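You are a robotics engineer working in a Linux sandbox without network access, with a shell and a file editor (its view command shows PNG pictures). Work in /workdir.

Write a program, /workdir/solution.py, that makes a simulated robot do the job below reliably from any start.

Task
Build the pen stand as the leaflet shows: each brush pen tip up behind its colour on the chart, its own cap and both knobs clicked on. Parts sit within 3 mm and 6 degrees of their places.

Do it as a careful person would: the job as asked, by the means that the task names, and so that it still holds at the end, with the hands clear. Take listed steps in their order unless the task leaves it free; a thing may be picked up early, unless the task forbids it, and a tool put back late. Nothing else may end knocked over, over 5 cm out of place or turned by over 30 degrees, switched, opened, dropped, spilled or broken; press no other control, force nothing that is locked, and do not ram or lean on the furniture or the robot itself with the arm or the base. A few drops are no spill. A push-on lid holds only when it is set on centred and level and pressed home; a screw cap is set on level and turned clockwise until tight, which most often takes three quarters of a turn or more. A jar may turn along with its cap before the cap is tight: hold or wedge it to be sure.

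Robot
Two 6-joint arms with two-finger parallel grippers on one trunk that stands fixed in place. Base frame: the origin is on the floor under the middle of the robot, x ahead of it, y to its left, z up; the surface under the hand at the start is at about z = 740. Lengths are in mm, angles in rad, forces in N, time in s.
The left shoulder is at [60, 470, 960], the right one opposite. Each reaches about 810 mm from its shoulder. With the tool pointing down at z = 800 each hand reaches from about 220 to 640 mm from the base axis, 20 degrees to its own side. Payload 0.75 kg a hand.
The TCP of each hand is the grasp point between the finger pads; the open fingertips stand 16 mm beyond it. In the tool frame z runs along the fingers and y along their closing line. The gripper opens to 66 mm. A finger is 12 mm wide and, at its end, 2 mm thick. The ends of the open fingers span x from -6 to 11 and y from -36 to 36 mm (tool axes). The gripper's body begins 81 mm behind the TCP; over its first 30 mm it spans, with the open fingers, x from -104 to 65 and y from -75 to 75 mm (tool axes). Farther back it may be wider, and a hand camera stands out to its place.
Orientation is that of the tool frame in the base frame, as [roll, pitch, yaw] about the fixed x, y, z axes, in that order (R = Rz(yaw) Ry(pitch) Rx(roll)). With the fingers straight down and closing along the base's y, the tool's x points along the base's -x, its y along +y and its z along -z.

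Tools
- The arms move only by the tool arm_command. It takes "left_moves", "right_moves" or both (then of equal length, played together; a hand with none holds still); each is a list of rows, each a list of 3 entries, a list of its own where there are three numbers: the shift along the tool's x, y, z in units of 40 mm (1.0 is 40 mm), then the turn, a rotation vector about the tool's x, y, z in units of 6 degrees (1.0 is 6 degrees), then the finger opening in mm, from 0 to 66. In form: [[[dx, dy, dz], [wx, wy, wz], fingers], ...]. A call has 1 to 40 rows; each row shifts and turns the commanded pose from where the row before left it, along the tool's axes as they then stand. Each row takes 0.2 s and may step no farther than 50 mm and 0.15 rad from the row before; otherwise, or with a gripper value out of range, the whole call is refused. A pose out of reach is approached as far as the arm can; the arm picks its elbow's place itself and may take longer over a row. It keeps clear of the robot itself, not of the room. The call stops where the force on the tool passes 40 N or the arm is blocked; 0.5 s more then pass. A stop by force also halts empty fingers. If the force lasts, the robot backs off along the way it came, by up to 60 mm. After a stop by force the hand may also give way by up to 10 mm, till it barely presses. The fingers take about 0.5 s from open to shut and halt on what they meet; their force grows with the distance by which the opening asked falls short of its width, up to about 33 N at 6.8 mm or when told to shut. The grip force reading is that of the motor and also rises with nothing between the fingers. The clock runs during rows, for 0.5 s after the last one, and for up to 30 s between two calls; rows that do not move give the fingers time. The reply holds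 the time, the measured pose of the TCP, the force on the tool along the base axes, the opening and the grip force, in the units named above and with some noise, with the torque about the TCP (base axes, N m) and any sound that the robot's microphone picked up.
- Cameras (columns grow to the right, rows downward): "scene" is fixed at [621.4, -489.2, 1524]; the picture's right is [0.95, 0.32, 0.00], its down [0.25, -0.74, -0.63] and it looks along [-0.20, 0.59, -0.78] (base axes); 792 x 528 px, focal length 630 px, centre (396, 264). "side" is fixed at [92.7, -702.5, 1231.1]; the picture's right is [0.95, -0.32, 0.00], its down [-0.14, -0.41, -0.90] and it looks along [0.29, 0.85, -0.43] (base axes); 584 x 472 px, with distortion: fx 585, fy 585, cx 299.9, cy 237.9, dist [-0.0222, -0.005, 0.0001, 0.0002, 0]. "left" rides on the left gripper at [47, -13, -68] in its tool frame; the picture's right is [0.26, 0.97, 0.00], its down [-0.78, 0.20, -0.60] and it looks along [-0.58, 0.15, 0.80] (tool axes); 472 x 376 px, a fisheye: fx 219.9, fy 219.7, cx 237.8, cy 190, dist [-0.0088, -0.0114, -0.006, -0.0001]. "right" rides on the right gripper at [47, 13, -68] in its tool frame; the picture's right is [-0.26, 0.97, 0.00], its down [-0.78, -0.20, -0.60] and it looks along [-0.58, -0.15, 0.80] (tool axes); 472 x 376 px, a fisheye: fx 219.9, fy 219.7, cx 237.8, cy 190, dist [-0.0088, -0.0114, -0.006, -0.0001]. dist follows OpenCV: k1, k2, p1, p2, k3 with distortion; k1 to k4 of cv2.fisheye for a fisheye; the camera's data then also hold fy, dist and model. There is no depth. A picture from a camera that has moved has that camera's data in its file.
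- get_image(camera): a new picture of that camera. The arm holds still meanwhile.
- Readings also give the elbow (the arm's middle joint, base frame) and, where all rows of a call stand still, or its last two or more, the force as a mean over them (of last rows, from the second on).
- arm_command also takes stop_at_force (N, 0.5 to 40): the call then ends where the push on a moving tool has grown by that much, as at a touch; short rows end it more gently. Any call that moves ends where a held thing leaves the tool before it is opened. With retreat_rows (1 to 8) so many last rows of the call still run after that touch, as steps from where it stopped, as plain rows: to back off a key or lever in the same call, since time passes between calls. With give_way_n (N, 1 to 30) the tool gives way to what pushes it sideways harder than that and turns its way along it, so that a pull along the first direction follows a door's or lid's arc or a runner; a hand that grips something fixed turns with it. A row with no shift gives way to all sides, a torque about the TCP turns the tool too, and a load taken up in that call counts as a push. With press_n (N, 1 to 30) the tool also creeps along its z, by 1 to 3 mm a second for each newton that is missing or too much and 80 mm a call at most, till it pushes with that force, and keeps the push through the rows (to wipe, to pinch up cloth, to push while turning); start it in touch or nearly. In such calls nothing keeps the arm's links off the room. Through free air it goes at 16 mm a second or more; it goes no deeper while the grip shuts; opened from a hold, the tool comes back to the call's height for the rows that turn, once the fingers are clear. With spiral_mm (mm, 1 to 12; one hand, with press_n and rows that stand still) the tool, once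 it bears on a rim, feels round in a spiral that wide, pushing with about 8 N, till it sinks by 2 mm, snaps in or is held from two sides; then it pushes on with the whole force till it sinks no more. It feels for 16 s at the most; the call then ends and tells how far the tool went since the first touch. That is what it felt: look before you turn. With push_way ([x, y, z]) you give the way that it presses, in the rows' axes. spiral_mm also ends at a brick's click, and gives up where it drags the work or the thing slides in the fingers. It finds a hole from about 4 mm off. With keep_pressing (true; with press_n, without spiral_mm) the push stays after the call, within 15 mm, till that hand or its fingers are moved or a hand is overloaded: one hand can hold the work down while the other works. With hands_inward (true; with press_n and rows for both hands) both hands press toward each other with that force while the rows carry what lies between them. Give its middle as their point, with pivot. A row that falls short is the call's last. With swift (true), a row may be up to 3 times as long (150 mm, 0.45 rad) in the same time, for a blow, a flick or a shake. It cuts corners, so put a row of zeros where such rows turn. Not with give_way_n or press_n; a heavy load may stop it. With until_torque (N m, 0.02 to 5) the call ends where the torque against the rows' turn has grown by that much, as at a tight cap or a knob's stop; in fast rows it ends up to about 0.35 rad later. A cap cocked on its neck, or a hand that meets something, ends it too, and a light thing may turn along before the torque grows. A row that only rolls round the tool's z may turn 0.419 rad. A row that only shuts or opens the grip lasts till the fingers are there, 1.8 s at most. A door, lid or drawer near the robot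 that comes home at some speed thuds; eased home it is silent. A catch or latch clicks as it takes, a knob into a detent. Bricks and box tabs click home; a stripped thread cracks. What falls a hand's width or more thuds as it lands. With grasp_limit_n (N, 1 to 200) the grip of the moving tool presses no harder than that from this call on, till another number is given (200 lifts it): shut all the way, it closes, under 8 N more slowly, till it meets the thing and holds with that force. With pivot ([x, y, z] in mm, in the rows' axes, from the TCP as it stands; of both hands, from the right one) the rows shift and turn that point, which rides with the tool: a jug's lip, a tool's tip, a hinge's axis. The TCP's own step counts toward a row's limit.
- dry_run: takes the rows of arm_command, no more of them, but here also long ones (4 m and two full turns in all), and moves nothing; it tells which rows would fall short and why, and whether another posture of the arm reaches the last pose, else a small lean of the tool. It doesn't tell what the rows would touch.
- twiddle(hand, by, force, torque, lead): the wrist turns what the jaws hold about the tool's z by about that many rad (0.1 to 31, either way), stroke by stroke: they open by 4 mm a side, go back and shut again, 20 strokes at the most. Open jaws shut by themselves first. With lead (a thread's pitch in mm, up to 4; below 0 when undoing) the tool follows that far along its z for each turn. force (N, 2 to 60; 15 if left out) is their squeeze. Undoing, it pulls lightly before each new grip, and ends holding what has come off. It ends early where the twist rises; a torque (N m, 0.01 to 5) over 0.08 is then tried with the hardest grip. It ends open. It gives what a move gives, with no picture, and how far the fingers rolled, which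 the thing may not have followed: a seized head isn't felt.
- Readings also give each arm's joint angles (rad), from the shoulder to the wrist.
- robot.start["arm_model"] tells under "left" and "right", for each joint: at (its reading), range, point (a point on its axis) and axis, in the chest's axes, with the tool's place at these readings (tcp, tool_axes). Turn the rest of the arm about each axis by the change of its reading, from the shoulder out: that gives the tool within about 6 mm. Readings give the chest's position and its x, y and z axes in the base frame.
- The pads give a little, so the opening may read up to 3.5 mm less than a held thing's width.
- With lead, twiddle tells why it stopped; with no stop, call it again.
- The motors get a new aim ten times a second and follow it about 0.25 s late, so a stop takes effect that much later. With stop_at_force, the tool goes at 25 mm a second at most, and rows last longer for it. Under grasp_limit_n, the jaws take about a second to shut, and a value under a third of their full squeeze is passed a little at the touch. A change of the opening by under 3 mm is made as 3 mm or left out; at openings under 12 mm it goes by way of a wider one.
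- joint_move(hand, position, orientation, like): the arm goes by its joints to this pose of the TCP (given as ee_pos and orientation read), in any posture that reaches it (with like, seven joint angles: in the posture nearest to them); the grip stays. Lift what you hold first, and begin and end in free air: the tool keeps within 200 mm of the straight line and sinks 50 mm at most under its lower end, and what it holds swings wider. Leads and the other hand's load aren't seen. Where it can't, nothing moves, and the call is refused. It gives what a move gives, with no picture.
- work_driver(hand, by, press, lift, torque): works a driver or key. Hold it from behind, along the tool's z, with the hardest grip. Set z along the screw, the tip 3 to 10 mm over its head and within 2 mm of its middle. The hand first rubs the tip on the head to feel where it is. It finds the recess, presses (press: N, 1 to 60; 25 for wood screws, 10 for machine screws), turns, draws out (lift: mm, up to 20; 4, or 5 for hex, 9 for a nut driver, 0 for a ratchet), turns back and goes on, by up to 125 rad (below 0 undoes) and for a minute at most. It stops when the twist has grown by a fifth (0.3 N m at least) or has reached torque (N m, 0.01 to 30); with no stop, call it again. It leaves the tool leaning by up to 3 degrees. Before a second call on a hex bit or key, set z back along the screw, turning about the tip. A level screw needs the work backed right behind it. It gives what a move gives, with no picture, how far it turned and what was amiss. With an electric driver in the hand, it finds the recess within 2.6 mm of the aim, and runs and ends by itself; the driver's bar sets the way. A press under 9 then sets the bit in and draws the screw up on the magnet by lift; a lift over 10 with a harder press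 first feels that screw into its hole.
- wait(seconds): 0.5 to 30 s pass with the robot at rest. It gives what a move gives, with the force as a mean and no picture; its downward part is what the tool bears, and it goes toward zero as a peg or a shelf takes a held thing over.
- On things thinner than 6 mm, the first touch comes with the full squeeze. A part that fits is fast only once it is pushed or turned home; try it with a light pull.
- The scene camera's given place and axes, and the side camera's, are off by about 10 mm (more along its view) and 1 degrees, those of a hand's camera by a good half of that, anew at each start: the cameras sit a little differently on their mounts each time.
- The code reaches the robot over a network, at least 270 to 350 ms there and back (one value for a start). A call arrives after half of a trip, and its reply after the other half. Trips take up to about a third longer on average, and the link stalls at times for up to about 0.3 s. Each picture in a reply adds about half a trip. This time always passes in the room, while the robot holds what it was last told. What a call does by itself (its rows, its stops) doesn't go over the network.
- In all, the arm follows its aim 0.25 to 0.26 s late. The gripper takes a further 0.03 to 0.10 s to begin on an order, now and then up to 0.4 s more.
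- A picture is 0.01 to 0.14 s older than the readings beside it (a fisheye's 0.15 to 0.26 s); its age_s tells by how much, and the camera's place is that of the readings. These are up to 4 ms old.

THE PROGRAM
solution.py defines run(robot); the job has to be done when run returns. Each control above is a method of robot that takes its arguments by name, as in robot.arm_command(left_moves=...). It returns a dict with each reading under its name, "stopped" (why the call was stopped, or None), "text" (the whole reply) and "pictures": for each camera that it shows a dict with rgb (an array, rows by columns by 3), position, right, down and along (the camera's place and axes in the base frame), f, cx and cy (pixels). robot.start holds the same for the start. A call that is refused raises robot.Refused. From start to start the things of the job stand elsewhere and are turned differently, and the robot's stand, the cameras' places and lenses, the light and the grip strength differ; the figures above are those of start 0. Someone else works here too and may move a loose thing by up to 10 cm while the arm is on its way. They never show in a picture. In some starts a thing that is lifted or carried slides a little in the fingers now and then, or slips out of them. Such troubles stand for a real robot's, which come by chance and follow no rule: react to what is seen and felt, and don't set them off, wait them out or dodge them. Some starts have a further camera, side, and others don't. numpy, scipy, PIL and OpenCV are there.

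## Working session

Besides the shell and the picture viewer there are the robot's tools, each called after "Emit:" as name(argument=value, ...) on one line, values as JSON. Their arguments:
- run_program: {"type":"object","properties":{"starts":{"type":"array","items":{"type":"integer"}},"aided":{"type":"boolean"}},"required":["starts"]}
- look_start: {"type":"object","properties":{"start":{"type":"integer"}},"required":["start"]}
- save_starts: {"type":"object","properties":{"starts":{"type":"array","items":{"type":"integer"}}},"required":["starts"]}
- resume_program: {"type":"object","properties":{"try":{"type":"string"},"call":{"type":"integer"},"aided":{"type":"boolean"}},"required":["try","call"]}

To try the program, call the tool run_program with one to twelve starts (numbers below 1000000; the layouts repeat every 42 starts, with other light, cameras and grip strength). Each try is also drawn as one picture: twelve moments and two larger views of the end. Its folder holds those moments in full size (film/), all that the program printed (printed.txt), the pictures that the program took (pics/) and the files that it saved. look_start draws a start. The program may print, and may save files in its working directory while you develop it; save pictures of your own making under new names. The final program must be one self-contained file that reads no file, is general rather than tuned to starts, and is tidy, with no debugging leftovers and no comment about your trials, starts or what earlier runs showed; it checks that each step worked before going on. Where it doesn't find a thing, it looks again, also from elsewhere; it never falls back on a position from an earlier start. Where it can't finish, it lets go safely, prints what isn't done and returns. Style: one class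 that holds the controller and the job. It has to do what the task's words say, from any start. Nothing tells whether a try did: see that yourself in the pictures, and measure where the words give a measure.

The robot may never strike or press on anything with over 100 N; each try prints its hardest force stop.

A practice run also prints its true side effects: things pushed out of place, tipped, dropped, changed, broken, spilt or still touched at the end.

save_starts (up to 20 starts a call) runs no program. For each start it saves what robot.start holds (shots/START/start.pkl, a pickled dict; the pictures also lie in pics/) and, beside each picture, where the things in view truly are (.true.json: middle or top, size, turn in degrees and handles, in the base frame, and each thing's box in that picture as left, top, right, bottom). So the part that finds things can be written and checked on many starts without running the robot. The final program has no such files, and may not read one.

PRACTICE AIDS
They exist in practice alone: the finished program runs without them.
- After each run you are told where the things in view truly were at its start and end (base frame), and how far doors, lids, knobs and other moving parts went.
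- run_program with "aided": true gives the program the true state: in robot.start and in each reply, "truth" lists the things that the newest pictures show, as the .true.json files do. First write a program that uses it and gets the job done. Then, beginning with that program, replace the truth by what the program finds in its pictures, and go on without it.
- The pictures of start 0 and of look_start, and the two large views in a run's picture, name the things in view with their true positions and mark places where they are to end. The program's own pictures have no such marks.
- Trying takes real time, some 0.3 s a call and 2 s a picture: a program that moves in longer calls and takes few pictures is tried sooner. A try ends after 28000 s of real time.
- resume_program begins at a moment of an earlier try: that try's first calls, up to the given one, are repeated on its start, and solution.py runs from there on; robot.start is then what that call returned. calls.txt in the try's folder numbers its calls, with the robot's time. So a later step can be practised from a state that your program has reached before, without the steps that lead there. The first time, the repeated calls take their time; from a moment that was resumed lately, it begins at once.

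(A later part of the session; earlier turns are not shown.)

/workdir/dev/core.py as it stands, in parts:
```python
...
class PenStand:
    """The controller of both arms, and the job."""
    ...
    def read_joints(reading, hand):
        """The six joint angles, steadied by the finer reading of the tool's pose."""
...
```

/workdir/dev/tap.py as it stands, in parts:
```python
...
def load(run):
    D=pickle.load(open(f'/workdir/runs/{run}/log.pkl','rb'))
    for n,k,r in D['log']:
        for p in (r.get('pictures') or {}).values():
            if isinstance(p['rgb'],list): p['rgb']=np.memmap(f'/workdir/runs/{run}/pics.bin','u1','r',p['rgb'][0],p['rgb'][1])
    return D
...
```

```bash
cd /workdir && cat src/b_shapes.py
```

```text
# ---------------------------------------------------------------- materials

COLOURS = ("red", "orange", "yellow", "green", "blue", "purple", "pink")
PAINT = {"red": (215, 45, 40), "orange": (240, 135, 40), "yellow": (240, 215, 55),
         "green": (60, 165, 65), "blue": (40, 100, 205), "purple": (130, 55, 185),
         "pink": (240, 125, 185)}

# For each material, the mix of red, green and blue that drops across its outline.
TINT = {name: unit(np.array(rgb) - np.mean(rgb)) for name, rgb in PAINT.items()}
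TINT.update(cream=np.array([0.5, 0.4, 0.1]), tan=np.array([0.7, 0.0, -0.9]),
            white=np.array([0.0, 0.3, 0.7]), black=np.array([-1.0, -0.2, 0.5]),
            dark=np.array([-0.5, -0.3, -0.2]), facet=np.array([0.5, 0.4, 0.1]))
# Other materials are also told by any change of colour, as shade may darken them.
BY_TINT_ALONE = ("cream", "dark", "facet")
# Edges that are often faint: of white, and between two faces of one material.
FAINT = ("white", "facet")

# Least and greatest hue in degrees and least and greatest saturation: first as the
# material is, then as it comes out where the picture is overexposed.
HUES = {"red": ((-9, 8, 0.5, 1), (-15, 12, 0.35, 1)),
        "orange": ((19, 36, 0.62, 1), (24, 44, 0.35, 1)),
        "yellow": ((48, 64, 0.5, 1), (53, 72, 0.25, 1)),
        "green": ((105, 145, 0.35, 1), (105, 150, 0.3, 1)),
        "blue": ((205, 232, 0.45, 1), (190, 230, 0.35, 1)),
        "purple": ((255, 288, 0.35, 1), (255, 292, 0.3, 1)),
        "pink": ((308, 340, 0.25, 0.6), (295, 340, 0.14, 0.6)),
        "tan": ((27, 44, 0.33, 0.62), (32, 65, 0.16, 0.55)),
        "brown": ((10, 27, 0.25, 0.62), (15, 30, 0.2, 0.4))}


# ---------------------------------------------------------------- shapes

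def oblong(x0, x1, y0, y1, z):
    return np.array([(x0, y0, z), (x1, y0, z), (x1, y1, z), (x0, y1, z)], float)


def ring(radius, z, count=10):
    angles = np.arange(count) * 2 * np.pi / count
    return np.c_[radius * np.cos(angles), radius * np.sin(angles), np.full(count, z)]


def block(x0, x1, y0, y1, z0, z1):
    return oblong(x0, x1, y0, y1, z0), oblong(x0, x1, y0, y1, z1)


def drum(radius, z0, z1, top_radius=None):
    return ring(1.03 * radius, z0), ring(1.03 * (top_radius or radius), z1)


def solid(*pieces, pitch=7.0):
    """Convex pieces, each between two polygons, as planes and as points on their edges."""
    planes, cloud = [], []
    for low, high in pieces:
        planes.append(np.unique(ConvexHull(np.r_[low, high]).equations.round(4), axis=0))
        for a, b in zip(np.r_[low, low, high],
                        np.r_[high, np.roll(low, 1, 0), np.roll(high, 1, 0)]):
            cloud.append(np.linspace(a, b, int(norm(b - a) / pitch) + 1, endpoint=False))
    return Record(planes=planes, cloud=np.unique(np.vstack(cloud), axis=0))


def gather(posed):
    """Joins (solid, pose) pairs into one solid with its planes in one table."""
    planes, cloud = [], []
    for body, pose in posed:
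        back = inv(pose)
        planes += [piece @ back for piece in body.planes]
        cloud.append(apply(pose, body.cloud))
    return Record(planes=planes, cloud=np.vstack(cloud), table=np.vstack(planes),
                  starts=np.cumsum([0] + [len(piece) for piece in planes[:-1]]))


def distance(points, body):
    """How far each point at least lies from a gathered solid; below 0 inside."""
    heights = np.float32(body.table) @ np.float32(np.c_[points, np.ones(len(points))].T)
    ends = np.r_[body.starts[1:], len(heights)]
    return np.min([heights[a:b].max(0) for a, b in zip(body.starts, ends)], 0)


def hidden(eye, points, body):
    """Which points a gathered solid hides from the eye."""
    rays = points - eye
    rays *= 1 - 2.5 / norm(rays, axis=1, keepdims=True)
    height = (body.table @ np.r_[eye, 1])[:, None]
    slope = body.table[:, :3] @ rays.T + 1e-9
    crossing = -height / slope
    enter = np.maximum.reduceat(np.where(slope < 0, crossing, 0), body.starts)
    leave = np.minimum.reduceat(np.where(slope > 0, crossing, 1), body.starts)
    return (np.maximum(enter, 0) < np.minimum(leave, 1)).any(0)


def line(a, b, outward, material, pitch=2.5):
    """Samples of an edge: points, tangents, the way out of the material, the material."""
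    a, b = np.array(a, float), np.array(b, float)
    count = int(np.clip(norm(b - a) / pitch, 1, 36))
    points = a + (b - a) * (np.arange(count)[:, None] + 0.5) / count
    return points, np.tile(unit(b - a), (count, 1)), np.tile(outward, (count, 1)), material


def hole(x, y, z, radius):
    inward = -ring(1, 0, 16)
    return (x, y, z) - radius * inward, np.cross((0, 0, 1), inward), inward, "cream"


def turned_edges(profile, eye):
    """What shows of a turned part: its outline and the borders of its colours."""
    faces = [(np.array(a[:2], float), np.array(b[:2], float), a[2])
             for a, b in zip(profile, profile[1:])]
    around, up = ring(1, 0, 36), np.array([0.0, 0, 1])
    ways = [unit(b - a) for a, b, _ in faces]
    seen = [way[1] * (around @ eye - a[0]) - way[0] * (eye[2] - a[1]) > 0
            for way, (a, _, _) in zip(ways, faces)]
    edges = []
    for k, (a, b, material) in enumerate(faces):
        dr, dz = ways[k]
        cosine = (a[0] + dr * (eye[2] - a[1]) / max(dz, 1e-6)) / np.hypot(*eye[:2])
        if abs(cosine) < 1 and norm(b - a) > 3 and material:
            for angle in np.arctan2(eye[1], eye[0]) + np.arccos(cosine) * np.array([-1, 1]):
                out = np.array([np.cos(angle), np.sin(angle), 0])
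                edges.append(line(a[0] * out + a[1] * up, b[0] * out + b[1] * up,
                                  dz * out - dr * up, material, 2.0))
        for step, (radius, z) in ((-1, a), (1, b)):
            if radius > 3 and material:
                j = k + step
                convex = step * (dr * ways[j][1] - dz * ways[j][0]) > 0
                border = material in COLOURS and faces[j][2] != material
                out = around[seen[k] & np.where(seen[j], border, convex and bool(faces[j][2]))]
                edges.append((radius * out + z * up, np.cross(up, out),
                              step * (dr * out + dz * up), material))
    return edges


def turned(profile, *pieces, **more):
    """A round part. Its profile lists (radius, height, material up to the next entry)."""
    return Record(edges=lambda eye: turned_edges(profile, eye), solid=solid(*pieces),
                  round=True, **more)


def plate(length, width, low, high, material, marks, **more):
    """A flat part, seen by the outline of its top and by the marks on that."""
    corners = oblong(-length / 2, length / 2, -width / 2, width / 2, high)

    def edges(eye):
        found = list(marks)
        for a, b in zip(corners, np.roll(corners, -1, 0)):
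            way = unit(b - a)
            out = np.cross(way, (0, 0, 1))
            found.append(line(a + 5 * way, b - 5 * way, out,
                              "facet" if out @ (eye - a) > 0 else material, 5.0))
        return found if eye[2] > high + 10 else []

    body = solid(block(-length / 2, length / 2, -width / 2, width / 2, low, high))
    return Record(edges=edges, solid=body, round=False, **more)


def chart_edges(eye):
    y = 1.5 * np.sign(eye[1])
    found = [line((-109, -y, 40), (109, -y, 40), (0, -y, 1), "cream", 5.0)]
    found += [line((x, y, 15), (x, y, 38), (x, 0, 0), "cream") for x in (-112, 112)]
    for x, colour in zip(PEN_X, COLOURS if y < 0 else ()):
        for s in (-1, 1):
            found += [line((x - 9, y, 26 + 9 * s), (x + 9, y, 26 + 9 * s), (0, 0, s), colour, 4),
                      line((x + 12 * s, y, 20), (x + 12 * s, y, 32), (s, 0, 0), colour, 4)]
    return found


def spots(material, weight, points):
    """Points that tell a part by showing a material (weight above 0) or not showing it."""
    return material, weight, np.array(points, float)


def grips(width, places, leans, depths=(4, 10)):
    """Poses of the tool on a part: at places (x, z, cost), leaning from its upright."""
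    return [Record(pose=shift(x, 0, z) @ pointing(0, lean, roll) @ shift(-2.5, 0, -depth),
                   width=width, slack=0, cost=cost + 0.05 * depth + (lean / 75) ** 2 + roll / 400)
            for (x, z, cost), lean, roll, depth in product(places, leans, (0, 180), depths)]


def nudges(height):
    """Poses of the tool with the lowest corner of its shut fingertips on top of a part."""
    return [Record(pose=shift(z=height) @ pointing(0, lean, roll) @ shift(-corner, 0, -15),
                   width=0, slack=0, cost=(lean / 50) ** 2 + roll / 400)
            for lean in range(10, 80, 10) for roll, corner in ((0, 7), (180, 0))]


def laid_down(middle, radius, yaws):
    return [turn("z", radians(yaw)) @ shift(-middle, 0, radius) @ LYING for yaw in yaws]


def column(z0, z1, count=4):
    return np.linspace((0, 0, z0), (0, 0, z1), count)


def sleeve(radius, z0, z1):
    return np.vstack([ring(radius, z, 4) for z in np.linspace(z0, z1, 3)])


# The foot's frame lies in the middle of its top: x along the holes, the slot toward -y.
PEN_X = 32.0 * np.arange(-3, 4)
PILLAR_X = (-130.0, 130.0)
ROW_Y, SLOT_Y = 8.0, -26.0
HOLE_DEPTH, PEG_LENGTH, DECK_Z, DECK_THICKNESS, CAP_Z = 14.0, 12.0, 40.0, 8.0, 96.0
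LYING = turn("y", np.pi / 2)

FOOT = plate(
    294, 76, -24, 0, "cream",
    [hole(x, ROW_Y, 0, 7.5) for x in PEN_X] + [hole(x, ROW_Y, 0, 5) for x in PILLAR_X]
    + [line((-110, SLOT_Y + 1.8 * s, 0), (110, SLOT_Y + 1.8 * s, 0), (0, -s, 0), "cream", 8)
       for s in (-1, 1)],
    spots=[spots("cream", 1, [(x, y, 0) for x in 32 * np.arange(-3.5, 4) for y in (-12, 8, 30)]
                 + [(x, y, 0) for x in (-141, 141) for y in (-28, -10, 28)]),
           spots("cream", -0.5, [(x, ROW_Y, 0) for x in (*PEN_X, *PILLAR_X)]),
           spots("cream", -0.5, [(x, y, 0) for x in (-154, 154) for y in (-25, 0, 25)]
                 + [(x, y, 0) for x in PEN_X for y in (-45, 45)])],
    rests=[shift(z=24)], rack=None)
DECK = plate(
    290, 32, 0, 8, "tan",
    [hole(x, 0, 8, 7.6) for x in PEN_X] + [hole(x, 0, 8, 4.4) for x in PILLAR_X],
    spots=[spots("tan", 1, [(x, y, 8) for x in (*32 * np.arange(-3.5, 4), -140, 140)
                            for y in (-10, 0, 10)]),
           spots("tan", -0.5, [(x, y, 8) for x in PEN_X for y in (-26, 26)]),
           spots("tan", -0.5, [(x, 0, 8) for x in (*PEN_X, -154, 154, -160, 160)])],
    rests=[shift(z=12), shift()], stopovers=[], entry=19.5, rims=[19.5], snap=0, pecks=1,
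    hangs=[shift(z=19.5)] + [shift(z=10) @ turn("y", tilt) for tilt in (-0.075, 0.075)],
    rack=solid(block(-82, -68, -25, 25, -12, 0), block(68, 82, -25, 25, -12, 0),
               block(-68, 68, -8, 8, -12, 0)),
    grips=grips(32, [(x, 4, (x / 70) ** 2) for x in (0, -25, 25, -50, 50, -102, 102)],
                range(-54, 55, 9), (4, 9)))
CHART = Record(
    edges=chart_edges, solid=solid(block(-112, 112, -1.5, 1.5, 0, 40)), round=False,
    spots=[spots(colour, 1 / 7, [(x + dx, -1.5, 26) for dx in (-6, 0, 6)])
           for x, colour in zip(PEN_X, COLOURS)],
    rests=[shift(z=5)], stopovers=[], entry=6, rims=[6], snap=0, pecks=1,
    hangs=[shift(z=7) @ turn("y", tilt) for tilt in (-0.063, 0.063)],
    rack=solid(block(-119, 119, -17, 17, -5, 11)),
    grips=grips(3, [(x, z, (100 - abs(x)) / 15 + (z - 27) / 10)
                    for x in (-100, 100, -80, 80, -55, 55, -28, 28, 0) for z in (27, 31, 35)],
                range(-48, 49, 8), (9,)))
PILLAR = turned(
    [(0, 0, "tan"), (4.6, 0, "tan"), (4.6, 12, "tan"), (9, 12, "tan"), (9, 52, "tan"),
     (4, 52, "tan"), (4, 69.5, None), (2.5, 71.5, None), (0, 71.5, None)],
    drum(4.6, 0, 12), drum(9, 12, 52), drum(4, 52, 71.5),
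    spots=[spots("tan", 1, column(14, 62, 5)), spots("tan", -1, sleeve(19, 16, 60))],
    rests=[shift(), shift(z=9) @ LYING], entry=12, rims=[12], snap=0, pecks=0,
    rack=None, hangs=[shift(z=12)],
    grips=grips(18, [(0, 23, 0), (0, 29, 0.5), (0, 36, 1.5), (0, 45, 3)],
                (0, 15, 27, 38, 48, 56, 64, 76, 90))
    + grips(8, [(0, 63, 12)], (38, 48, 56, 64, 72)))
KNOB = turned(
    [(0, 0, "black"), (9.5, 0, "black"), (9.5, 13, "black"), (8.4, 16, "black"),
     (5.5, 18, "black"), (0, 18, None)], drum(9.5, 0, 18),
    spots=[spots("black", 1, np.r_[ring(5, 6, 4), ring(4, 12, 4)]),
           spots("black", -1, ring(18, 9, 8)), spots("brown", 0.4, ring(19, 0, 8))],
    rests=[shift(z=16), shift(), shift(z=9.5) @ LYING], entry=12, rims=[11], snap=3,
    pecks=2, stopovers=[shift()], hangs=[shift(z=11)], rack=None, nudges=nudges(18),
    grips=grips(19, [(0, 9, 0)], (0, 15, 25, 35, 43, 50), (7, 10)))
PEN = {colour: turned(
    [(0, 0, colour), (6, 0, colour), (7, 1, colour), (7, 13, "white"), (7, 85, colour),
     (7, 112, "white"), (5.8, 112, "white"), (5.8, 119, "white"), (2.5, 128, colour),
     (0.5, 137, colour), (0, 137, None)], drum(7, 0, 112), drum(5.8, 112, 137, 1.5),
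    spots=[spots(colour, 0.6, column(89, 108)), spots(colour, 0.4, column(4, 9, 2)),
           spots(colour, -0.6, column(25, 73)), spots(colour, -0.4, sleeve(15, 90, 108))],
    rests=[shift(z=18.5) @ LYING, shift(z=7) @ LYING], entry=62, rims=[62, 14], snap=0,
    pecks=2, stopovers=laid_down(68, 7, (-50, 0, 50)), hangs=[shift(z=14)],
    rack=solid(block(12.5, 18.5, -22, 22, 10, 106), block(0, 18.5, -22, 22, 10, 27),
               block(0, 18.5, -22, 22, 88, 107)),
    grips=grips(14, [(0, 36, 0.3), (0, 56, 0), (0, 75, 0.2), (0, 81, 0.2), (0, 100, 0)],
                (20, 33, 45, 53, 60, 68, 78, 90, 105, 120), (7, 11))) for colour in COLOURS}
CAP = {colour: turned(
    [(0, 0, colour), (8.5, 0, colour), (7.9, 36, colour), (0, 36, None)], drum(8.5, 0, 36, 7.9),
    spots=[spots(colour, 1, column(5, 31)), spots(colour, -0.6, sleeve(17, 6, 30)),
           spots(colour, -0.4, [(0, 0, -12), (0, 0, 48)])],
    rests=[shift(z=10), shift(), shift(z=18.5) @ LYING, shift(z=8.5) @ LYING], entry=25,
    rims=[8], snap=5, pecks=1, rack=None, nudges=nudges(36), hangs=[shift(z=8)],
    stopovers=[shift()] + laid_down(18, 8.3, (0, 180)),
    grips=grips(17, [(0, 24, 0), (0, 30, 0.2)], (0, 15, 27, 38, 48, 56, 64, 76, 90), (6, 10))
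    + grips(17, [(0, 5, 2), (0, 11, 1), (0, 17, 0.5)], (64, 76, 90), (5, 10))
    + grips(17, [(0, 12, 0)], (130, 155), (6,)))
    for colour in COLOURS}
CAP_REVERSED = shift(z=36) @ turn("x", np.pi)
PEG = solid(block(-20, 20, -21, 21, 0, 10), drum(5.5, 10, 23))
STAND = solid(block(-300, 182, -700, 700, 600, 843), block(-60, 140, 390, 550, 843, 1010),
              block(-60, 140, -550, -390, 843, 1010), pitch=25)
KNOB_RACK = solid(block(-27, 87, -57, 57, -16, 0))
# The chart goes in with either lower corner first, short of the slot's end. It is let go
# with that corner halfway in, and leaning off the deck, which leaves room for a finger.
CHART_ENTRIES = [shift(end * 108.5, 0, HOLE_DEPTH) @ turn("x", radians(3)) @ shift(z=-6)
                 @ turn("y", end * radians(slope)) @ shift(-end * 112)
                 for end, slope in product((-1, 1), (2.5, 10, 18))]


@lru_cache(maxsize=None)
def gripper(opening, whole=True, fingers=True):
    """The solid of a hand in its tool frame, with or without its body and its fingers."""
    sections = [oblong(-1.5, 8.5, 0, 2, 15), oblong(-18, 17.6, 4, 21.7, -30),
                oblong(-30, 28, 7, 34, -62)]
    pieces = []
    for side in (-1, 1):
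        cuts = [(section + (0, opening / 2, 0)) * (1, side, 1) for section in sections]
        pieces += zip(cuts, cuts[1:])
    reach = opening / 2 + 34
    body = (block(-30, 27, -reach, reach, -80, -62), block(-37, 32, -75, 75, -110, -79),
            block(-110, -37, -28, 28, -140, -92), block(32, 63, -28, 28, -105, -70),
            block(-40, 35, -38, 38, -225, -110))
    return solid(*pieces * fingers, *body * whole, pitch=10.0 if whole else 4.0)


def finger_edges(opening):
    """The sharp edges of a hand's own fingers, as its camera sees them."""
    found = []
    for side in (-1, 1):
        def at(x, y, z):
            return x, side * (opening / 2 + y), z
        found += [line(at(8.7, 2.3, 14), at(16.5, 19.5, -25), (0, side, 0), "dark", 1.5),
                  line(at(-1.8, -0.07, 13.6), at(-21.3, 5.47, -40), (0, -side, 0), "dark", 2),
                  line(at(-0.5, -0.15, 14.65), at(7.5, -0.06, 14.87), (0, -side, 0), "dark", 1)]
    return found


def clearance(body, pose, scene):
    """The gap between a gathered solid at a pose and a gathered scene with the table."""
    cloud = apply(pose, body.cloud)
    low, high = cloud.min(0) - 30, cloud.max(0) + 30
    near = scene.cloud[((scene.cloud > low) & (scene.cloud < high)).all(1)]
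    gap = min(cloud[:, 2].min() - TABLE, distance(cloud, scene).min())
    return min(gap, distance(apply(inv(pose), near), body).min(initial=30))


def resting_error(shape, pose, mm, degrees, unevenness=0.4):
    """How far a part that rests on something may be off a pose, in its own axes."""
    if abs(pose[2, 2]) > 0.8:
        return spread((mm, mm, unevenness),
                      (unevenness, unevenness, 0 if shape.round else degrees / 2))
    return spread((unevenness, 1.5 * mm, mm), (1.5 * degrees, unevenness, 0))
```

```bash
cd /workdir && cat dev/jj.py | head -30; python3 dev/jj.py 030_19 left 138 147 2>&1 | cut -c1-200; python3 dev/jj.py 030_19 right 138 147 2>&1 | cut -c1-200; echo; python3 dev/jj.py 032_19 right 107 114 | cut -c1-200; grep -n -A16 "def release" dev/src_027/h_work.py; ls runs | tail -20
```

```text
import sys; sys.path[:0]=['/workdir/dev']
from exp import *
run,hand,a,b=sys.argv[1],sys.argv[2],int(sys.argv[3]),int(sys.argv[4])
D=load(run); q0=None; aim=None
for i,(n,k,r) in enumerate(D['log'],1+D.get('base',0)):
    if i<a-1 or i>b or n!='arm_command' or hand+'_moves' not in k: 
        if 'left_ee_pos' in r and i<=b: q0=PenStand.read_joints(r,hand)
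        continue
    q=PenStand.read_joints(r,hand)
    if aim is None: aim=q0.copy()
    last=aim.copy(); ex=[]
    for s,w,_ in k[hand+'_moves']:
        T=forward(hand,aim)@motion(np.r_[np.array(s)*40,radians(np.array(w)*6)]); aim=approach(hand,approach(hand,aim,T),T)
    print(i,len(k[hand+'_moves']),'daim',np.degrees(aim-last).round(2),'dq',np.degrees(q-q0).round(2)); q0=q
Traceback (most recent call last):
  File "/workdir/dev/jj.py", line 4, in <module>
    D=load(run); q0=None; aim=None
  File "/workdir/dev/tap.py", line 23, in load
    D=pickle.load(open(f'/workdir/runs/{run}/log.pkl','rb'))
                  ~~~~^^^^^^^^^^^^^^^^^^^^^^^^^^^^^^^^^^^^^
FileNotFoundError: [Errno 2] No such file or directory: '/workdir/runs/030_19/log.pkl'
Traceback (most recent call last):
  File "/workdir/dev/jj.py", line 4, in <module>
    D=load(run); q0=None; aim=None
  File "/workdir/dev/tap.py", line 23, in load
    D=pickle.load(open(f'/workdir/runs/{run}/log.pkl','rb'))
                  ~~~~^^^^^^^^^^^^^^^^^^^^^^^^^^^^^^^^^^^^^
FileNotFoundError: [Errno 2] No such file or directory: '/workdir/runs/030_19/log.pkl'

213:    def release(self, hand, gape, unevenness=3.0):
214-        """Eases the grip so that the part settles, opens the fingers and backs off."""
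215-        arm = self.arms[hand]
216-        part, pose = arm.holds, self.pose(arm.holds)
217-        self.set_fingers(hand, 0, 2)
218-        self.set_fingers(hand, arm.grip.width + gape)
219-        arm.holds = None
220-        self.assume(part, None, pose, resting_error(part.shape, pose, 2, 3, unevenness))
221-        self.loosen(self.foot, spread((1, 1, 0), (0, 0, 0.3)))
222-        self.glide(hand, self.backed_off(self.pose(arm.tool), 55), learn=False)
223-
224-    def nudge(self, part):
225-        """Presses on top of a part with shut fingertips, harder each time, till it clicks."""
226-        station = self.station(part.shape, self.pose(part))
227-        _, holds = self.best_leg([station], product(HANDS, part.shape.nudges), self.obstacles(part))
228-        if not holds:
229-            raise Trouble(f"no finger reaches the top of the {part.name}")
030_start28
030_start35
030_start39
030_start4
031_start0
031_start17
031_start19
031_start24
031_start28
031_start35
031_start39
031_start4
032_start0
032_start17
032_start19
032_start24
032_start28
032_start35
032_start39
032_start4Traceback (most recent call last):
  File "/workdir/dev/jj.py", line 4, in <module>
    D=load(run); q0=None; aim=None
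  File "/workdir/dev/tap.py", line 23, in load
    D=pickle.load(open(f'/workdir/runs/{run}/log.pkl','rb'))
                  ~~~~^^^^^^^^^^^^^^^^^^^^^^^^^^^^^^^^^^^^^
FileNotFoundError: [Errno 2] No such file or directory: '/workdir/runs/032_19/log.pkl'
```

```bash
cd /workdir && cat src/d_filter.py
```

```text
# ---------------------------------------------------------------- the robot and its job

JOINT_ERROR = radians([1.2, 0.6, 0.6, 3.0, 2.0, 3.0])
MOUNT_ERROR = spread((4.5, 4.5, 8), 0.6)
WOBBLE = spread(0.5, 0.15)
SWAY = spread((0.6, 0.9, 0.2), (0.6, 0.1, 0.25))  # of the deck on its pillars
MODEL_ERROR = spread(0.06, 0.05)

SURE = 0.95  # the quality of a find that needs no further search


class PenStand:
    """The controller of both arms, and the job."""

    def __init__(self, robot):
        self.robot = robot
        self.cov = np.zeros((0, 0))
        self.nodes = []
        self.arms = {hand: self.new_arm(hand) for hand in HANDS}
        self.foot = self.new_node("foot", FOOT)
        self.pillars = [self.new_node("pillar", PILLAR) for _ in PILLAR_X]
        self.deck = self.new_node("deck", DECK)
        self.knobs = [self.new_node("knob", KNOB) for _ in PILLAR_X]
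        self.chart = self.new_node("chart", CHART)
        self.pens = [self.new_node(colour + " pen", PEN[colour]) for colour in COLOURS]
        self.caps = [self.new_node(colour + " cap", CAP[colour]) for colour in COLOURS]
        self.parts, self.done = [node for node in self.nodes if node.shape], [self.foot]
        unexplored = solid(block(150, 900, -900, 900, 0, 75), pitch=300)
        self.furniture = [(STAND, np.eye(4)), (unexplored, shift(z=TABLE))]
        self.lenses = {hand: robot.start["pictures"][hand] for hand in HANDS}
        self.reading, self.clicked, self.shunned = robot.start, False, []
        self.adopt(robot.start)

    # ------------------------------------------------------------ what is where

    def new_node(self, name, shape=None, parent=None, local=None, error=np.zeros(6)):
        """Adds six states to the filter: the pose of a thing in its parent's frame."""
        node = Record(name=name, shape=shape, parent=parent, local=local, misses=[],
                      at=slice(len(self.cov), len(self.cov) + 6))
        self.cov = block_diag(self.cov, np.diag(error ** 2))
        self.nodes.append(node)
        return node

    def new_arm(self, hand):
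        start, picture = self.robot.start, self.robot.start["pictures"][hand]
        axes = np.array([picture[way] for way in ("right", "down", "along")]).T
        camera = frame(Rotation.from_matrix(axes).as_matrix(), picture["position"])
        q = self.read_joints(start, hand)
        mount = inv(forward(hand, q)) @ camera
        joints = self.new_node("joints", error=JOINT_ERROR)
        tool = self.new_node("tool", None, hand, np.eye(4), WOBBLE)
        return Record(
            q=q, width=OPEN, opening=OPEN, offsets=np.zeros(6), joints=joints,
            tool=tool, camera=self.new_node("camera", None, tool, mount, MOUNT_ERROR),
            aim=q - play(hand, q).mean(0), more_play=np.zeros((2, 6)), holds=None, grip=None)

    @staticmethod
    def read_joints(reading, hand):
        """The six joint angles, steadied by the finer reading of the tool's pose."""
        axes = Rotation.from_euler("xyz", reading[hand + "_orientation"]).as_matrix()
        read = frame(axes, reading[hand + "_ee_pos"])
        q = np.delete(reading[hand + "_joint angles"], 2)
        slopes, stiffness = jacobian(hand, q), np.diag(1 / spread(0.1, 0.03) ** 2)
        return q + np.linalg.solve(slopes.T @ stiffness @ slopes + np.eye(6) / 0.001 ** 2,
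                                   slopes.T @ stiffness @ between(forward(hand, q), read))

    def adopt(self, reading):
        for hand, arm in self.arms.items():
            arm.width = reading[hand + "_gripper_width"]
            self.suppose(hand, self.read_joints(reading, hand))

    def suppose(self, hand, q):
        """Takes an arm to stand at these readings. Its wobble fades as it moves."""
        arm = self.arms[hand]
        moved, arm.q = abs(q - arm.q).max(), q
        if moved > 0.0015:
            self.fade(arm.tool, np.eye(4), 0.9 * np.exp(-moved / 0.6), WOBBLE)

    def fade(self, node, usual, kept, error):
        """Keeps a share of how far a node is off its usual pose, and allows for new errors."""
        node.local = usual @ motion(kept * between(usual, node.local))
        self.cov[node.at] *= kept
        self.cov[:, node.at] *= kept
        self.loosen(node, np.sqrt(1 - kept ** 2) * error)

    def pose(self, node):
        if node.parent is None:
            return node.local
        if node.parent in HANDS:
            arm = self.arms[node.parent]
            return forward(node.parent, arm.q + arm.offsets) @ node.local
        return self.pose(node.parent) @ node.local

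    def middle(self, part):
        return apply(self.pose(part), part.shape.solid.cloud.mean(0))

    def sensitivity(self, node):
        """How a node's pose follows the states of the filter."""
        rows = np.zeros((6, len(self.cov)))
        if node.parent in HANDS:
            arm = self.arms[node.parent]
            rows[:, arm.joints.at] = jacobian(node.parent, arm.q + arm.offsets)
        elif node.parent:
            rows = adjoint(inv(node.local)) @ self.sensitivity(node.parent)
        rows[:, node.at] += np.eye(6)
        return rows

    def relation(self, base, node):
        """A node's pose in another's frame, and how that follows the states."""
        pose = inv(self.pose(base)) @ self.pose(node)
        return pose, self.sensitivity(node) - adjoint(inv(pose)) @ self.sensitivity(base)

    def loosen(self, node, error):
        self.cov[node.at, node.at] += np.diag(error ** 2)

    def assume(self, node, parent, local, error):
        """Forgets what was known of a node and starts from a new guess."""
        node.parent, node.local = parent, local
        self.cov[node.at] = self.cov[:, node.at] = 0
        self.loosen(node, error)

    def correct(self, change):
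        for arm in self.arms.values():
            arm.offsets = arm.offsets + change[arm.joints.at]
        for node in self.nodes:
            if node.local is not None:
                node.local = node.local @ motion(change[node.at])

    def narrow(self, rows, told):
        """Lessens the uncertainty by the information that a picture told about a pose."""
        shared = rows @ self.cov
        cov = shared @ rows.T + np.diag(MODEL_ERROR ** 2)
        self.cov = self.cov - shared.T @ np.linalg.solve(np.eye(6) + told @ cov, told) @ shared
        self.cov = (self.cov + self.cov.T) / 2

    def belief(self):
        return (self.cov.copy(), [(node.parent, node.local) for node in self.nodes],
                [(arm.offsets, arm.q) for arm in self.arms.values()])

    def believe(self, belief):
        self.cov = belief[0].copy()
        for node, (parent, local) in zip(self.nodes, belief[1]):
            node.parent, node.local = parent, local
        for arm, (offsets, q) in zip(self.arms.values(), belief[2]):
            arm.offsets, arm.q = offsets, q

    def solids(self, but=(), seen_by=None):
        """The hands and all known parts as (solid, pose) pairs."""
        things = [(arm.tool, gripper(round(arm.width + 1.4 * bool(arm.holds)), hand != seen_by))
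                  for hand, arm in self.arms.items()]
        things += [(part, part.shape.solid) for part in self.parts if part.local is not None]
        return [(body, self.pose(node)) for node, body in things if node not in but]

    # ------------------------------------------------------------ seeing

    def take_view(self, hand):
        picture = self.robot.get_image(camera=hand)["pictures"][hand]
        return self.new_view(hand, picture, self.reading)

    def new_view(self, hand, picture, reading):
        rgb = cv2.GaussianBlur(np.float32(picture["rgb"]), (0, 0), 0.6)
        return Record(hand=hand, rgb=rgb, lens=picture, reading=reading,
                      pose=self.pose(self.arms[hand].camera))

    def prepare(self, view):
        """Readies a view for a search: where hands do not block it, and the table's colour."""
        self.adopt(view.reading)
        view.pose = self.pose(self.arms[view.hand].camera)
        height, width = view.rgb.shape[:2]
        pixels = np.dstack(np.meshgrid(np.arange(0, width, 4), np.arange(0, height, 4))) + 1.5
        flat = (pixels - (view.lens["cx"], view.lens["cy"])) / view.lens["f"]
        angle = norm(flat, axis=2, keepdims=True)
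        rays = np.dstack([unit(flat) * np.sin(angle), np.cos(angle)]).reshape(-1, 3)
        hands = gather(self.solids(self.parts, view.hand))
        blocked = hidden(view.pose[:3, 3], apply(view.pose, 400 * rays), hands)
        free = np.float32(framed(view, pixels) & ~blocked.reshape(angle.shape[:2]))
        free = cv2.erode(free, np.ones((3, 3)))
        downward = (rays @ view.pose[2, :3] < -0.7).reshape(free.shape)
        table = np.median(view.rgb[1::4, 1::4][(free > 0) & downward], axis=0)
        view.brightness, view.cast = table.mean(), table / table.mean()
        view.white = np.maximum(np.percentile(view.rgb, 99.5, axis=(0, 1)), 215)
        view.free = cv2.resize(free, (width, height))
        self.adopt(self.reading)
        return view

    def outline(self, view, node, pose):
        """The edges of a node, at a pose in the camera's frame, that the picture can show."""
        eye = inv(pose)[:3, 3]
        arm = self.arms[view.hand]
        groups = node.shape.edges(eye) if node.shape else finger_edges(arm.width)
        if not groups:
            return None
        points, tangents, outward = (np.vstack([g[k] for g in groups]) for k in range(3))
        materials = np.concatenate([[g[3]] * len(g[0]) for g in groups])
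        aside = np.cross(tangents, points - eye)
        keep = framed(view, project(view, apply(pose, points)))
        keep &= norm(aside, axis=1) > 0.15 * norm(points - eye, axis=1)
        aside = unit(aside) * np.sign((aside * outward).sum(1, keepdims=True))
        aside *= 2.2 * norm(points - eye, axis=1, keepdims=True) / view.lens["f"]
        is_round = bool(node.shape and node.shape.round)
        if is_round:
            keep &= ~hidden(eye, points + aside, gather([(node.shape.solid, np.eye(4))]))
        others, world = gather(self.solids([node], view.hand)), self.pose(arm.camera) @ pose
        for side in (aside, -aside):
            keep[keep] &= ~hidden(apply(world, eye), apply(world, (points + side)[keep]), others)
        if keep.sum() < 10:
            return None
        return Record(points=points[keep], tangents=tangents[keep], outward=outward[keep],
                      materials=materials[keep], worth=1 - 0.8 * np.isin(materials[keep], FAINT),
                      round=is_round)

    def match(self, view, node, enough=0.55):
        """Fits a node to a picture and, if it fits, learns from that.

        Gives the share of its edges that were found, or None if it is out of sight.
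        """
        camera, before = self.arms[view.hand].camera, self.belief()
        # A part in the camera's own hand shows the same errors in every picture.
        trust = 0.25 if node is self.arms[view.hand].holds else 1.0
        for last in (False, True):
            pose, rows = self.relation(camera, node)
            cov = rows @ self.cov @ rows.T + np.diag(MODEL_ERROR ** 2)
            edges, fits = self.outline(view, node, pose), []
            guesses = [rough_fit(view, edges, pose, cov) if edges and not last else np.zeros(6)]
            if node in (self.foot, self.deck) and cov[0, 0] > 4 ** 2 and not last:
                # A row of holes also fits when it is one hole off.
                guesses += [guesses[0] + (pitch, 0, 0, 0, 0, 0) for pitch in (-32, 32)]
            for step in guesses:
                if step.any():
                    edges = self.outline(view, node, pose @ motion(step))
                if edges:
                    fits.append(fine_fit(view, edges, pose, cov, step, trust))
            if not fits:
                self.believe(before)
                return None
            step, told, share = max(fits, key=lambda fit: fit[2])
            pull = np.linalg.solve(cov, step)
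            if share < enough or step @ pull > 40:
                self.believe(before)
                return min(share, enough - 0.01)
            self.correct(self.cov @ rows.T @ pull)
            if (abs(step) < spread(3, 1.5)).all():
                break
        self.narrow(rows, told)
        return share
```

```bash
cd /workdir && cat > /tmp/q.py <<'E'
import sys; sys.path[:0]=['/workdir/dev']
from exp import *
run,hand,a,b=sys.argv[1],sys.argv[2],int(sys.argv[3]),int(sys.argv[4])
D=load(run); q0=None
for i,(n,k,r) in enumerate(D['log'],1+D.get('base',0)):
    if a<=i<=b and 'left_ee_pos' in r and n!='get_image':
        q=PenStand.read_joints(r,hand)
        t=[l[:110] for l in r['text'].splitlines() if not l.startswith(('left','right','chest','time','stops so'))]
        print(i,n[:5],len(k.get(hand+'_moves',[])),np.degrees(q).round(1),r[hand+'_joint angles'][2],np.round(r[hand+'_ee_pos']),np.round(r[hand+'_ft_force']),t)
E
cp /tmp/q.py dev/qq.py; python3 dev/qq.py 030_start19 left 138 147; python3 dev/qq.py 030_start19 right 138 147 | tail -3; python3 dev/jj.py 030_start19 left 141 147; echo; python3 dev/qq.py 032_start19 right 107 113;  python3 dev/jj.py 032_start19 right 108 113; python3 dev/qq.py 030_start35 right 110 116
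```

```text
138 arm_c 0 [ 28.4 -12.9 117.3  -0.9  64.8  34.4] 0.0 [342. 321. 995.] [ 1. -1.  0.] []
139 arm_c 0 [ 28.4 -13.  117.4  -0.9  64.8  34.4] 0.0 [342. 321. 995.] [ 1. -0.  0.] []
140 arm_c 0 [ 28.4 -13.  117.4  -1.   64.8  34.4] 0.0 [342. 321. 995.] [ 0. -0.  0.] []
141 arm_c 0 [ 28.4 -13.  117.4  -1.   64.8  34.4] 0.0 [342. 321. 995.] [ 1.  0. -0.] []
142 arm_c 0 [ 28.4 -13.1 117.4  -0.9  64.8  34.3] 0.0 [342. 321. 995.] [ 1. -1.  0.] ['the right tool went since the first touch: [-3.8, -3.2, -6.9]', 'stopped in row 2 (right hand): it sank and bears again, or is held from two sides; the commanded pose is now t']
144 arm_c 0 [ 28.4 -13.1 117.4  -0.9  64.7  34.3] 0.0 [342. 321. 995.] [ 1. -0.  1.] []
145 arm_c 0 [ 28.4 -13.1 117.5  -0.9  64.7  34.3] 0.0 [342. 321. 995.] [ 0. -0.  1.] []
147 arm_c 12 [ 32.1  39.6  60.5  26.6  56.6 -45.6] 0.0 [541.  80. 935.] [-7.  4. -1.] []
144 arm_c 4 [41.  68.8 26.1  0.4 60.8 -7.7] 0.0 [574. -21. 805.] [-10.  -9.   2.] []
145 arm_c 4 [41.  66.7 26.9  0.2 60.9 -7.4] 0.0 [576. -20. 825.] [11.  9. -2.] []
147 arm_c 0 [41.  66.4 27.2  0.2 60.7 -7.4] 0.0 [576. -20. 826.] [ 0. -0. -2.] []
147 12 daim [  3.69  52.5  -56.18  28.45  -9.25 -81.16] dq [  3.7   52.63 -56.98  27.54  -8.07 -79.95]

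108 arm_c 0 [ 30.6 -12.6 116.4  -7.7  66.2  31.4] 0.0 [ 347. -329.  999.] [-0.  1.  0.] []
109 arm_c 17 [55.4 54.1 48.1 -2.6 28.5  0.4] 0.0 [474. 123. 894.] [-4. -6.  0.] []
110 joint 0 [55.4 54.7 48.1 -2.6 28.5  0.3] 0.0 [473. 122. 887.] [ 0. -1.  2.] []
111 arm_c 5 [55.1 53.7 48.2 -2.  28.9 -0.7] 0.0 [475. 120. 896.] [ 1.  1. -2.] []
112 joint 0 [55.1 54.1 48.4 -1.7 29.1 -1. ] 0.0 [474. 119. 890.] [1. 0. 2.] []
113 arm_c 5 [55.1 52.2 45.6 -2.  34.5 -0.6] 0.0 [474. 117. 921.] [ 2.  4. -3.] []
109 17 daim [ 24.91  67.27 -70.23   6.   -37.17 -31.72] dq [ 24.83  66.73 -68.28   5.07 -37.72 -30.95]
111 5 daim [-0.39 -2.67 -1.16  0.49  0.46 -0.76] dq [-0.3  -0.93  0.14  0.59  0.35 -1.08]
113 5 daim [-0.05 -4.08 -3.25  0.06  5.64 -0.04] dq [ 0.01 -1.85 -2.83 -0.31  5.42  0.41]
111 arm_c 0 [ 30.4 -12.6 116.9  -7.6  68.9  36.7] 0.0 [ 338. -335.  995.] [-1.  0. -0.] []
112 arm_c 16 [ 57.8  60.9  44.7 -45.3  44.6  68.5] 0.0 [512.  61. 839.] [-4. -6.  3.] []
113 joint 0 [ 57.8  61.4  44.8 -45.2  44.6  68.4] 0.0 [511.  60. 832.] [-0.  1.  1.] []
114 arm_c 5 [ 57.3  61.3  43.9 -45.5  45.1  68.4] 0.0 [518.  58. 841.] [-0.  1. -2.] []
115 joint 0 [ 57.3  61.7  43.9 -45.2  45.2  68.2] 0.0 [518.  56. 835.] [1. 0. 2.] []
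116 arm_c 5 [ 57.3  59.1  42.8 -41.8  48.5  63.8] 0.0 [516.  55. 865.] [ 1. -0. -3.] []
```

```bash
cd /workdir && python3 - <<'E'
import pickle,glob,numpy as np,sys
S=pickle.load(open('shots/19/start.pkl','rb'))
print([ (j['range']) for j in S['arm_model']['right']['joints']] if 'joints' in S['arm_model']['right'] else S['arm_model']['right'])
sys.path[:0]=['dev']
from exp import *
for run in sorted(glob.glob('runs/027_*'))+sorted(glob.glob('runs/03*')):
    try: D=load(run[5:])
    except Exception as e: continue
    Q=np.array([np.delete(r[h+'_joint angles'],2) for n,k,r in D['log'] if 'left_ee_pos' in r for h in HANDS])
    print(run[5:],np.degrees(Q.min(0)).round(),np.degrees(Q.max(0)).round())
E
grep -h "plan" runs/027_*/notes.txt | grep -o "q \[.*\] gape" | awk '{gsub(/[\[\]]/,""); print int($4/5)*5}' | sort -n | uniq -c | head -8
```

```text
{'at': [0.92223, 0.36006, 0.0, 1.1568, 0.0, 1.64131, 0.91647], 'range': [[-3.05433, 3.05433], [-1.81514, 1.22173], [0.0, 0.0], [0.03491, 3.10669], [-3.05433, 3.05433], [-1.8326, 2.19911], [-3.05433, 3.05433]], 'point': [[60.0, -470.0, -48.1], [60.0, -470.0, 0.0], [60.0, -470.0, 0.0], [157.5, -341.4, 259.8], [278.2, -182.2, 270.6], [338.5, -102.6, 276.0], [337.4, -104.0, 171.2]], 'axis': [[0.0, 0.0, 1.0], [-0.7969, 0.6041, 0.0], [0.0, 0.0, 0.0], [-0.7969, 0.6041, 0.0], [0.6032, 0.7957, 0.054], [-0.7969, 0.6041, 0.0], [-0.01, -0.0132, -0.9999]], 'slides': [False, False, False, False, False, False, False], 'tcp': [336.6, -105.3, 76.3], 'tool_axes': [[-0.9999, -0.0049, 0.0093], [-0.005, 0.9999, -0.0131], [-0.0092, -0.0132, -0.9999]]}
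027_start0 [   9.  -15.   33.  -88.   32. -154.] [ 71.  65. 138.  98.  91. 124.]
027_start15 [   6.  -15.   33.  -97.   14. -156.] [ 71.  68. 148. 110.  98. 153.]
027_start19 [   8.  -14.   37.  -95.   19. -135.] [ 65.  66. 128.  81.  94. 145.]
027_start24 [   5.  -14.   28. -105.   20. -168.] [ 77.  68. 127. 111.  98. 148.]
027_start3 [   1.  -14.   28. -159.   26. -164.] [ 70.  71. 138.  99. 100. 166.]
027_start35 [   3.  -15.   32. -137.   23. -158.] [ 69.  71. 127. 100.  95. 153.]
027_start4 [  -5.  -26.   22. -133.   16. -176.] [ 74.  67. 154.  98. 125. 161.]
027_start9 [ -13.  -14.   34. -100.   13. -151.] [ 72.  69. 157.  91. 103. 152.]
030_start0 [  16.  -14.   34.  -73.   37. -122.] [ 72.  64. 138.  84.  98. 117.]
030_start17 [  15.  -14.   34.  -70.   34. -103.] [ 71.  63. 129.  71.  95. 120.]
030_start19 [   9.  -14.   22.  -69.   28. -108.] [ 65.  69. 127.  80.  94. 145.]
030_start24 [   7.  -14.   46.  -68.   34. -113.] [ 64.  63. 127.  78.  95. 143.]
030_start28 [  16.  -13.   36.  -70.   34. -163.] [ 72.  63. 127.  71.  91. 102.]
030_start35 [ 15. -15.  42. -72.  26. -97.] [ 69.  64. 128.  66.  93. 153.]
030_start39 [   6.  -14.   39.  -71.   25. -148.] [ 64.  67. 127.  74.  90. 161.]
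030_start4 [  15.  -14.   49.  -73.   20. -116.] [ 74.  60. 138.  82.  95. 139.]
031_start0 [  16.  -14.   33.  -73.   37. -122.] [ 71.  65. 138.  84.  98. 117.]
031_start17 [  15.  -14.   34.  -70.   34. -103.] [ 71.  64. 134.  71.  95. 120.]
031_start19 [   9.  -14.   38.  -70.   30. -108.] [ 65.  67. 127.  80.  94. 145.]
031_start24 [  11.  -14.   47.  -68.   34. -112.] [ 64.  63. 127.  79.  95. 143.]
031_start28 [  15.  -13.   36.  -70.   34. -163.] [ 72.  62. 127.  71.  91. 101.]
031_start35 [ 15. -14.  40. -72.  32. -97.] [ 68.  66. 127.  66.  93. 153.]
031_start39 [   6.  -14.   38.  -72.   23. -146.] [ 64.  69. 127.  74.  90. 161.]
031_start4 [  15.  -14.   48.  -72.   24. -115.] [ 74.  61. 129.  80.  95. 139.]
032_start0 [  15.  -14.   33.  -74.   37. -122.] [ 71.  64. 138.  83.  98. 117.]
032_start17 [  16.  -14.   34.  -69.   34. -103.] [ 71.  63. 128.  71.  95. 121.]
032_start19 [   9.  -14.   34.  -70.   23. -108.] [ 65.  66. 127.  80.  94. 145.]
032_start24 [  10.  -14.   47.  -68.   34. -112.] [ 64.  64. 127.  79.  95. 143.]
032_start28 [  15.  -14.   36.  -70.   23. -163.] [ 72.  62. 127.  71.  91. 101.]
032_start35 [ 15. -14.  43. -73.  28. -97.] [ 69.  63. 127.  67.  93. 153.]
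032_start39 [   6.  -14.   36.  -71.   25. -151.] [ 64.  67. 127.  74.  90. 162.]
032_start4 [  15.  -14.   48.  -73.   29. -114.] [ 74.  60. 129.  80.  95. 139.]
      2 30
     17 35
     17 40
     27 45
     34 50
     24 55
     22 60
     36 65
```

```bash
cd /workdir && for s in 0 24 39 19 4 35 28 17; do echo -n "$s: "; tail -3 runs/032_start$s/printed.txt | head -2 | tr '\n' '|' | cut -c1-150; echo; python3 - <<E
import re,numpy as np
L=[[float(x) for x in re.search(r'\[([^\]]*)\]$',l.strip()).group(1).split()] for l in open('runs/032_start$s/notes.txt') if '] z [' in l]
if L:
    n=min(map(len,L)); A=np.array([l[-3:] for l in L]); print('   n',len(L),'last3 mean',A.mean(0).round(2),'sd',A.std(0).round(2),'max',A.max(0))
E
done; grep -h -B1 -E "seated . pillar" runs/03*/notes.txt runs/027*/notes.txt | grep -E "down|felt" | awk '{print $5}' | sort -n | tr '\n' ' '
```

```text
0: P1 ok 112|calls 731 real 1052 robot 935 cpu 52 MB 364|

   n 112 last3 mean [ 4.16 -0.42 -1.53] sd [1.2  0.32 1.47] max [7.1 0.3 0.9]
24: P1 BAD cycle 96 call 611 16.4 stopped in row 1 (left hand): the force on the tool passed its limit a [653.0, 203.0, 787.0] 2|calls 613 real 886 robot 

   n 96 last3 mean [ 3.48 -0.6  -2.54] sd [1.11 0.43 1.86] max [ 5.7  0.7 11.8]
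39: P2 ok 98|calls 765 real 1147 robot 1026 cpu 48 MB 365|

   n 98 last3 mean [-0.16 -1.04 -1.6 ] sd [0.65 0.78 1.18] max [2.7 0.1 0.3]
19: 112 the right hand has met something|P2 BAD cycle 22 call 288 0.0 None [503.0, 253.0, 749.0] 90|

   n 22 last3 mean [-0.57 -1.4  -2.62] sd [0.86 0.85 1.26] max [ 1.8 -0.4 -0.3]
4: P3 BAD cycle 3 call 112 0.0 None [554.0, -3.0, 749.0] 90|calls 114 real 272 robot 157 cpu 42 MB 334|

   n 3 last3 mean [-0.43 -0.47 -0.57] sd [1.84 1.84 1.76] max [1.8 1.7 1.5]
35: P3 BAD cycle 7 call 161 16.6 stopped in row 3 (left hand): the force on the tool passed its limit a [697.0, 511.0, 749.0] 90|calls 163 real 370 robot 

   n 7 last3 mean [ 1.59  1.24 14.26] sd [ 2.13  1.86 34.6 ] max [ 4.3  3.8 98.9]
28: P4 BAD cycle 83 call 649 0.0 None [579.0, 140.0, 749.0] 90|calls 651 real 940 robot 830 cpu 43 MB 327|

   n 83 last3 mean [-0.   -0.   -0.95] sd [0.94 0.97 1.26] max [3.9 3.9 3.1]
17: P4 BAD cycle 3 call 107 16.6 None [699.0, -14.0, 749.0] 89|calls 109 real 266 robot 143 cpu 48 MB 349|

   n 3 last3 mean [ 1.3   1.4  -0.13] sd [2.36 2.29 3.14] max [4.6 4.6 4.3]
-1.2 -1.1 -1.1 -1.0 -1.0 -0.9 -0.8 -0.7 -0.7 -0.6 -0.5 -0.4 -0.4 -0.3 -0.3 -0.3 -0.3 -0.3 -0.2 -0.2 -0.2 -0.2 -0.2 -0.1 -0.1 -0.1 -0.1 -0.1 -0.0 -0.0 -0.0 0.0 0.0 0.0 0.0 0.1 0.1 0.2 0.2 0.3 0.3 0.4 0.4 0.5 0.8 1.0 1.0 1.3 1.9 
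```

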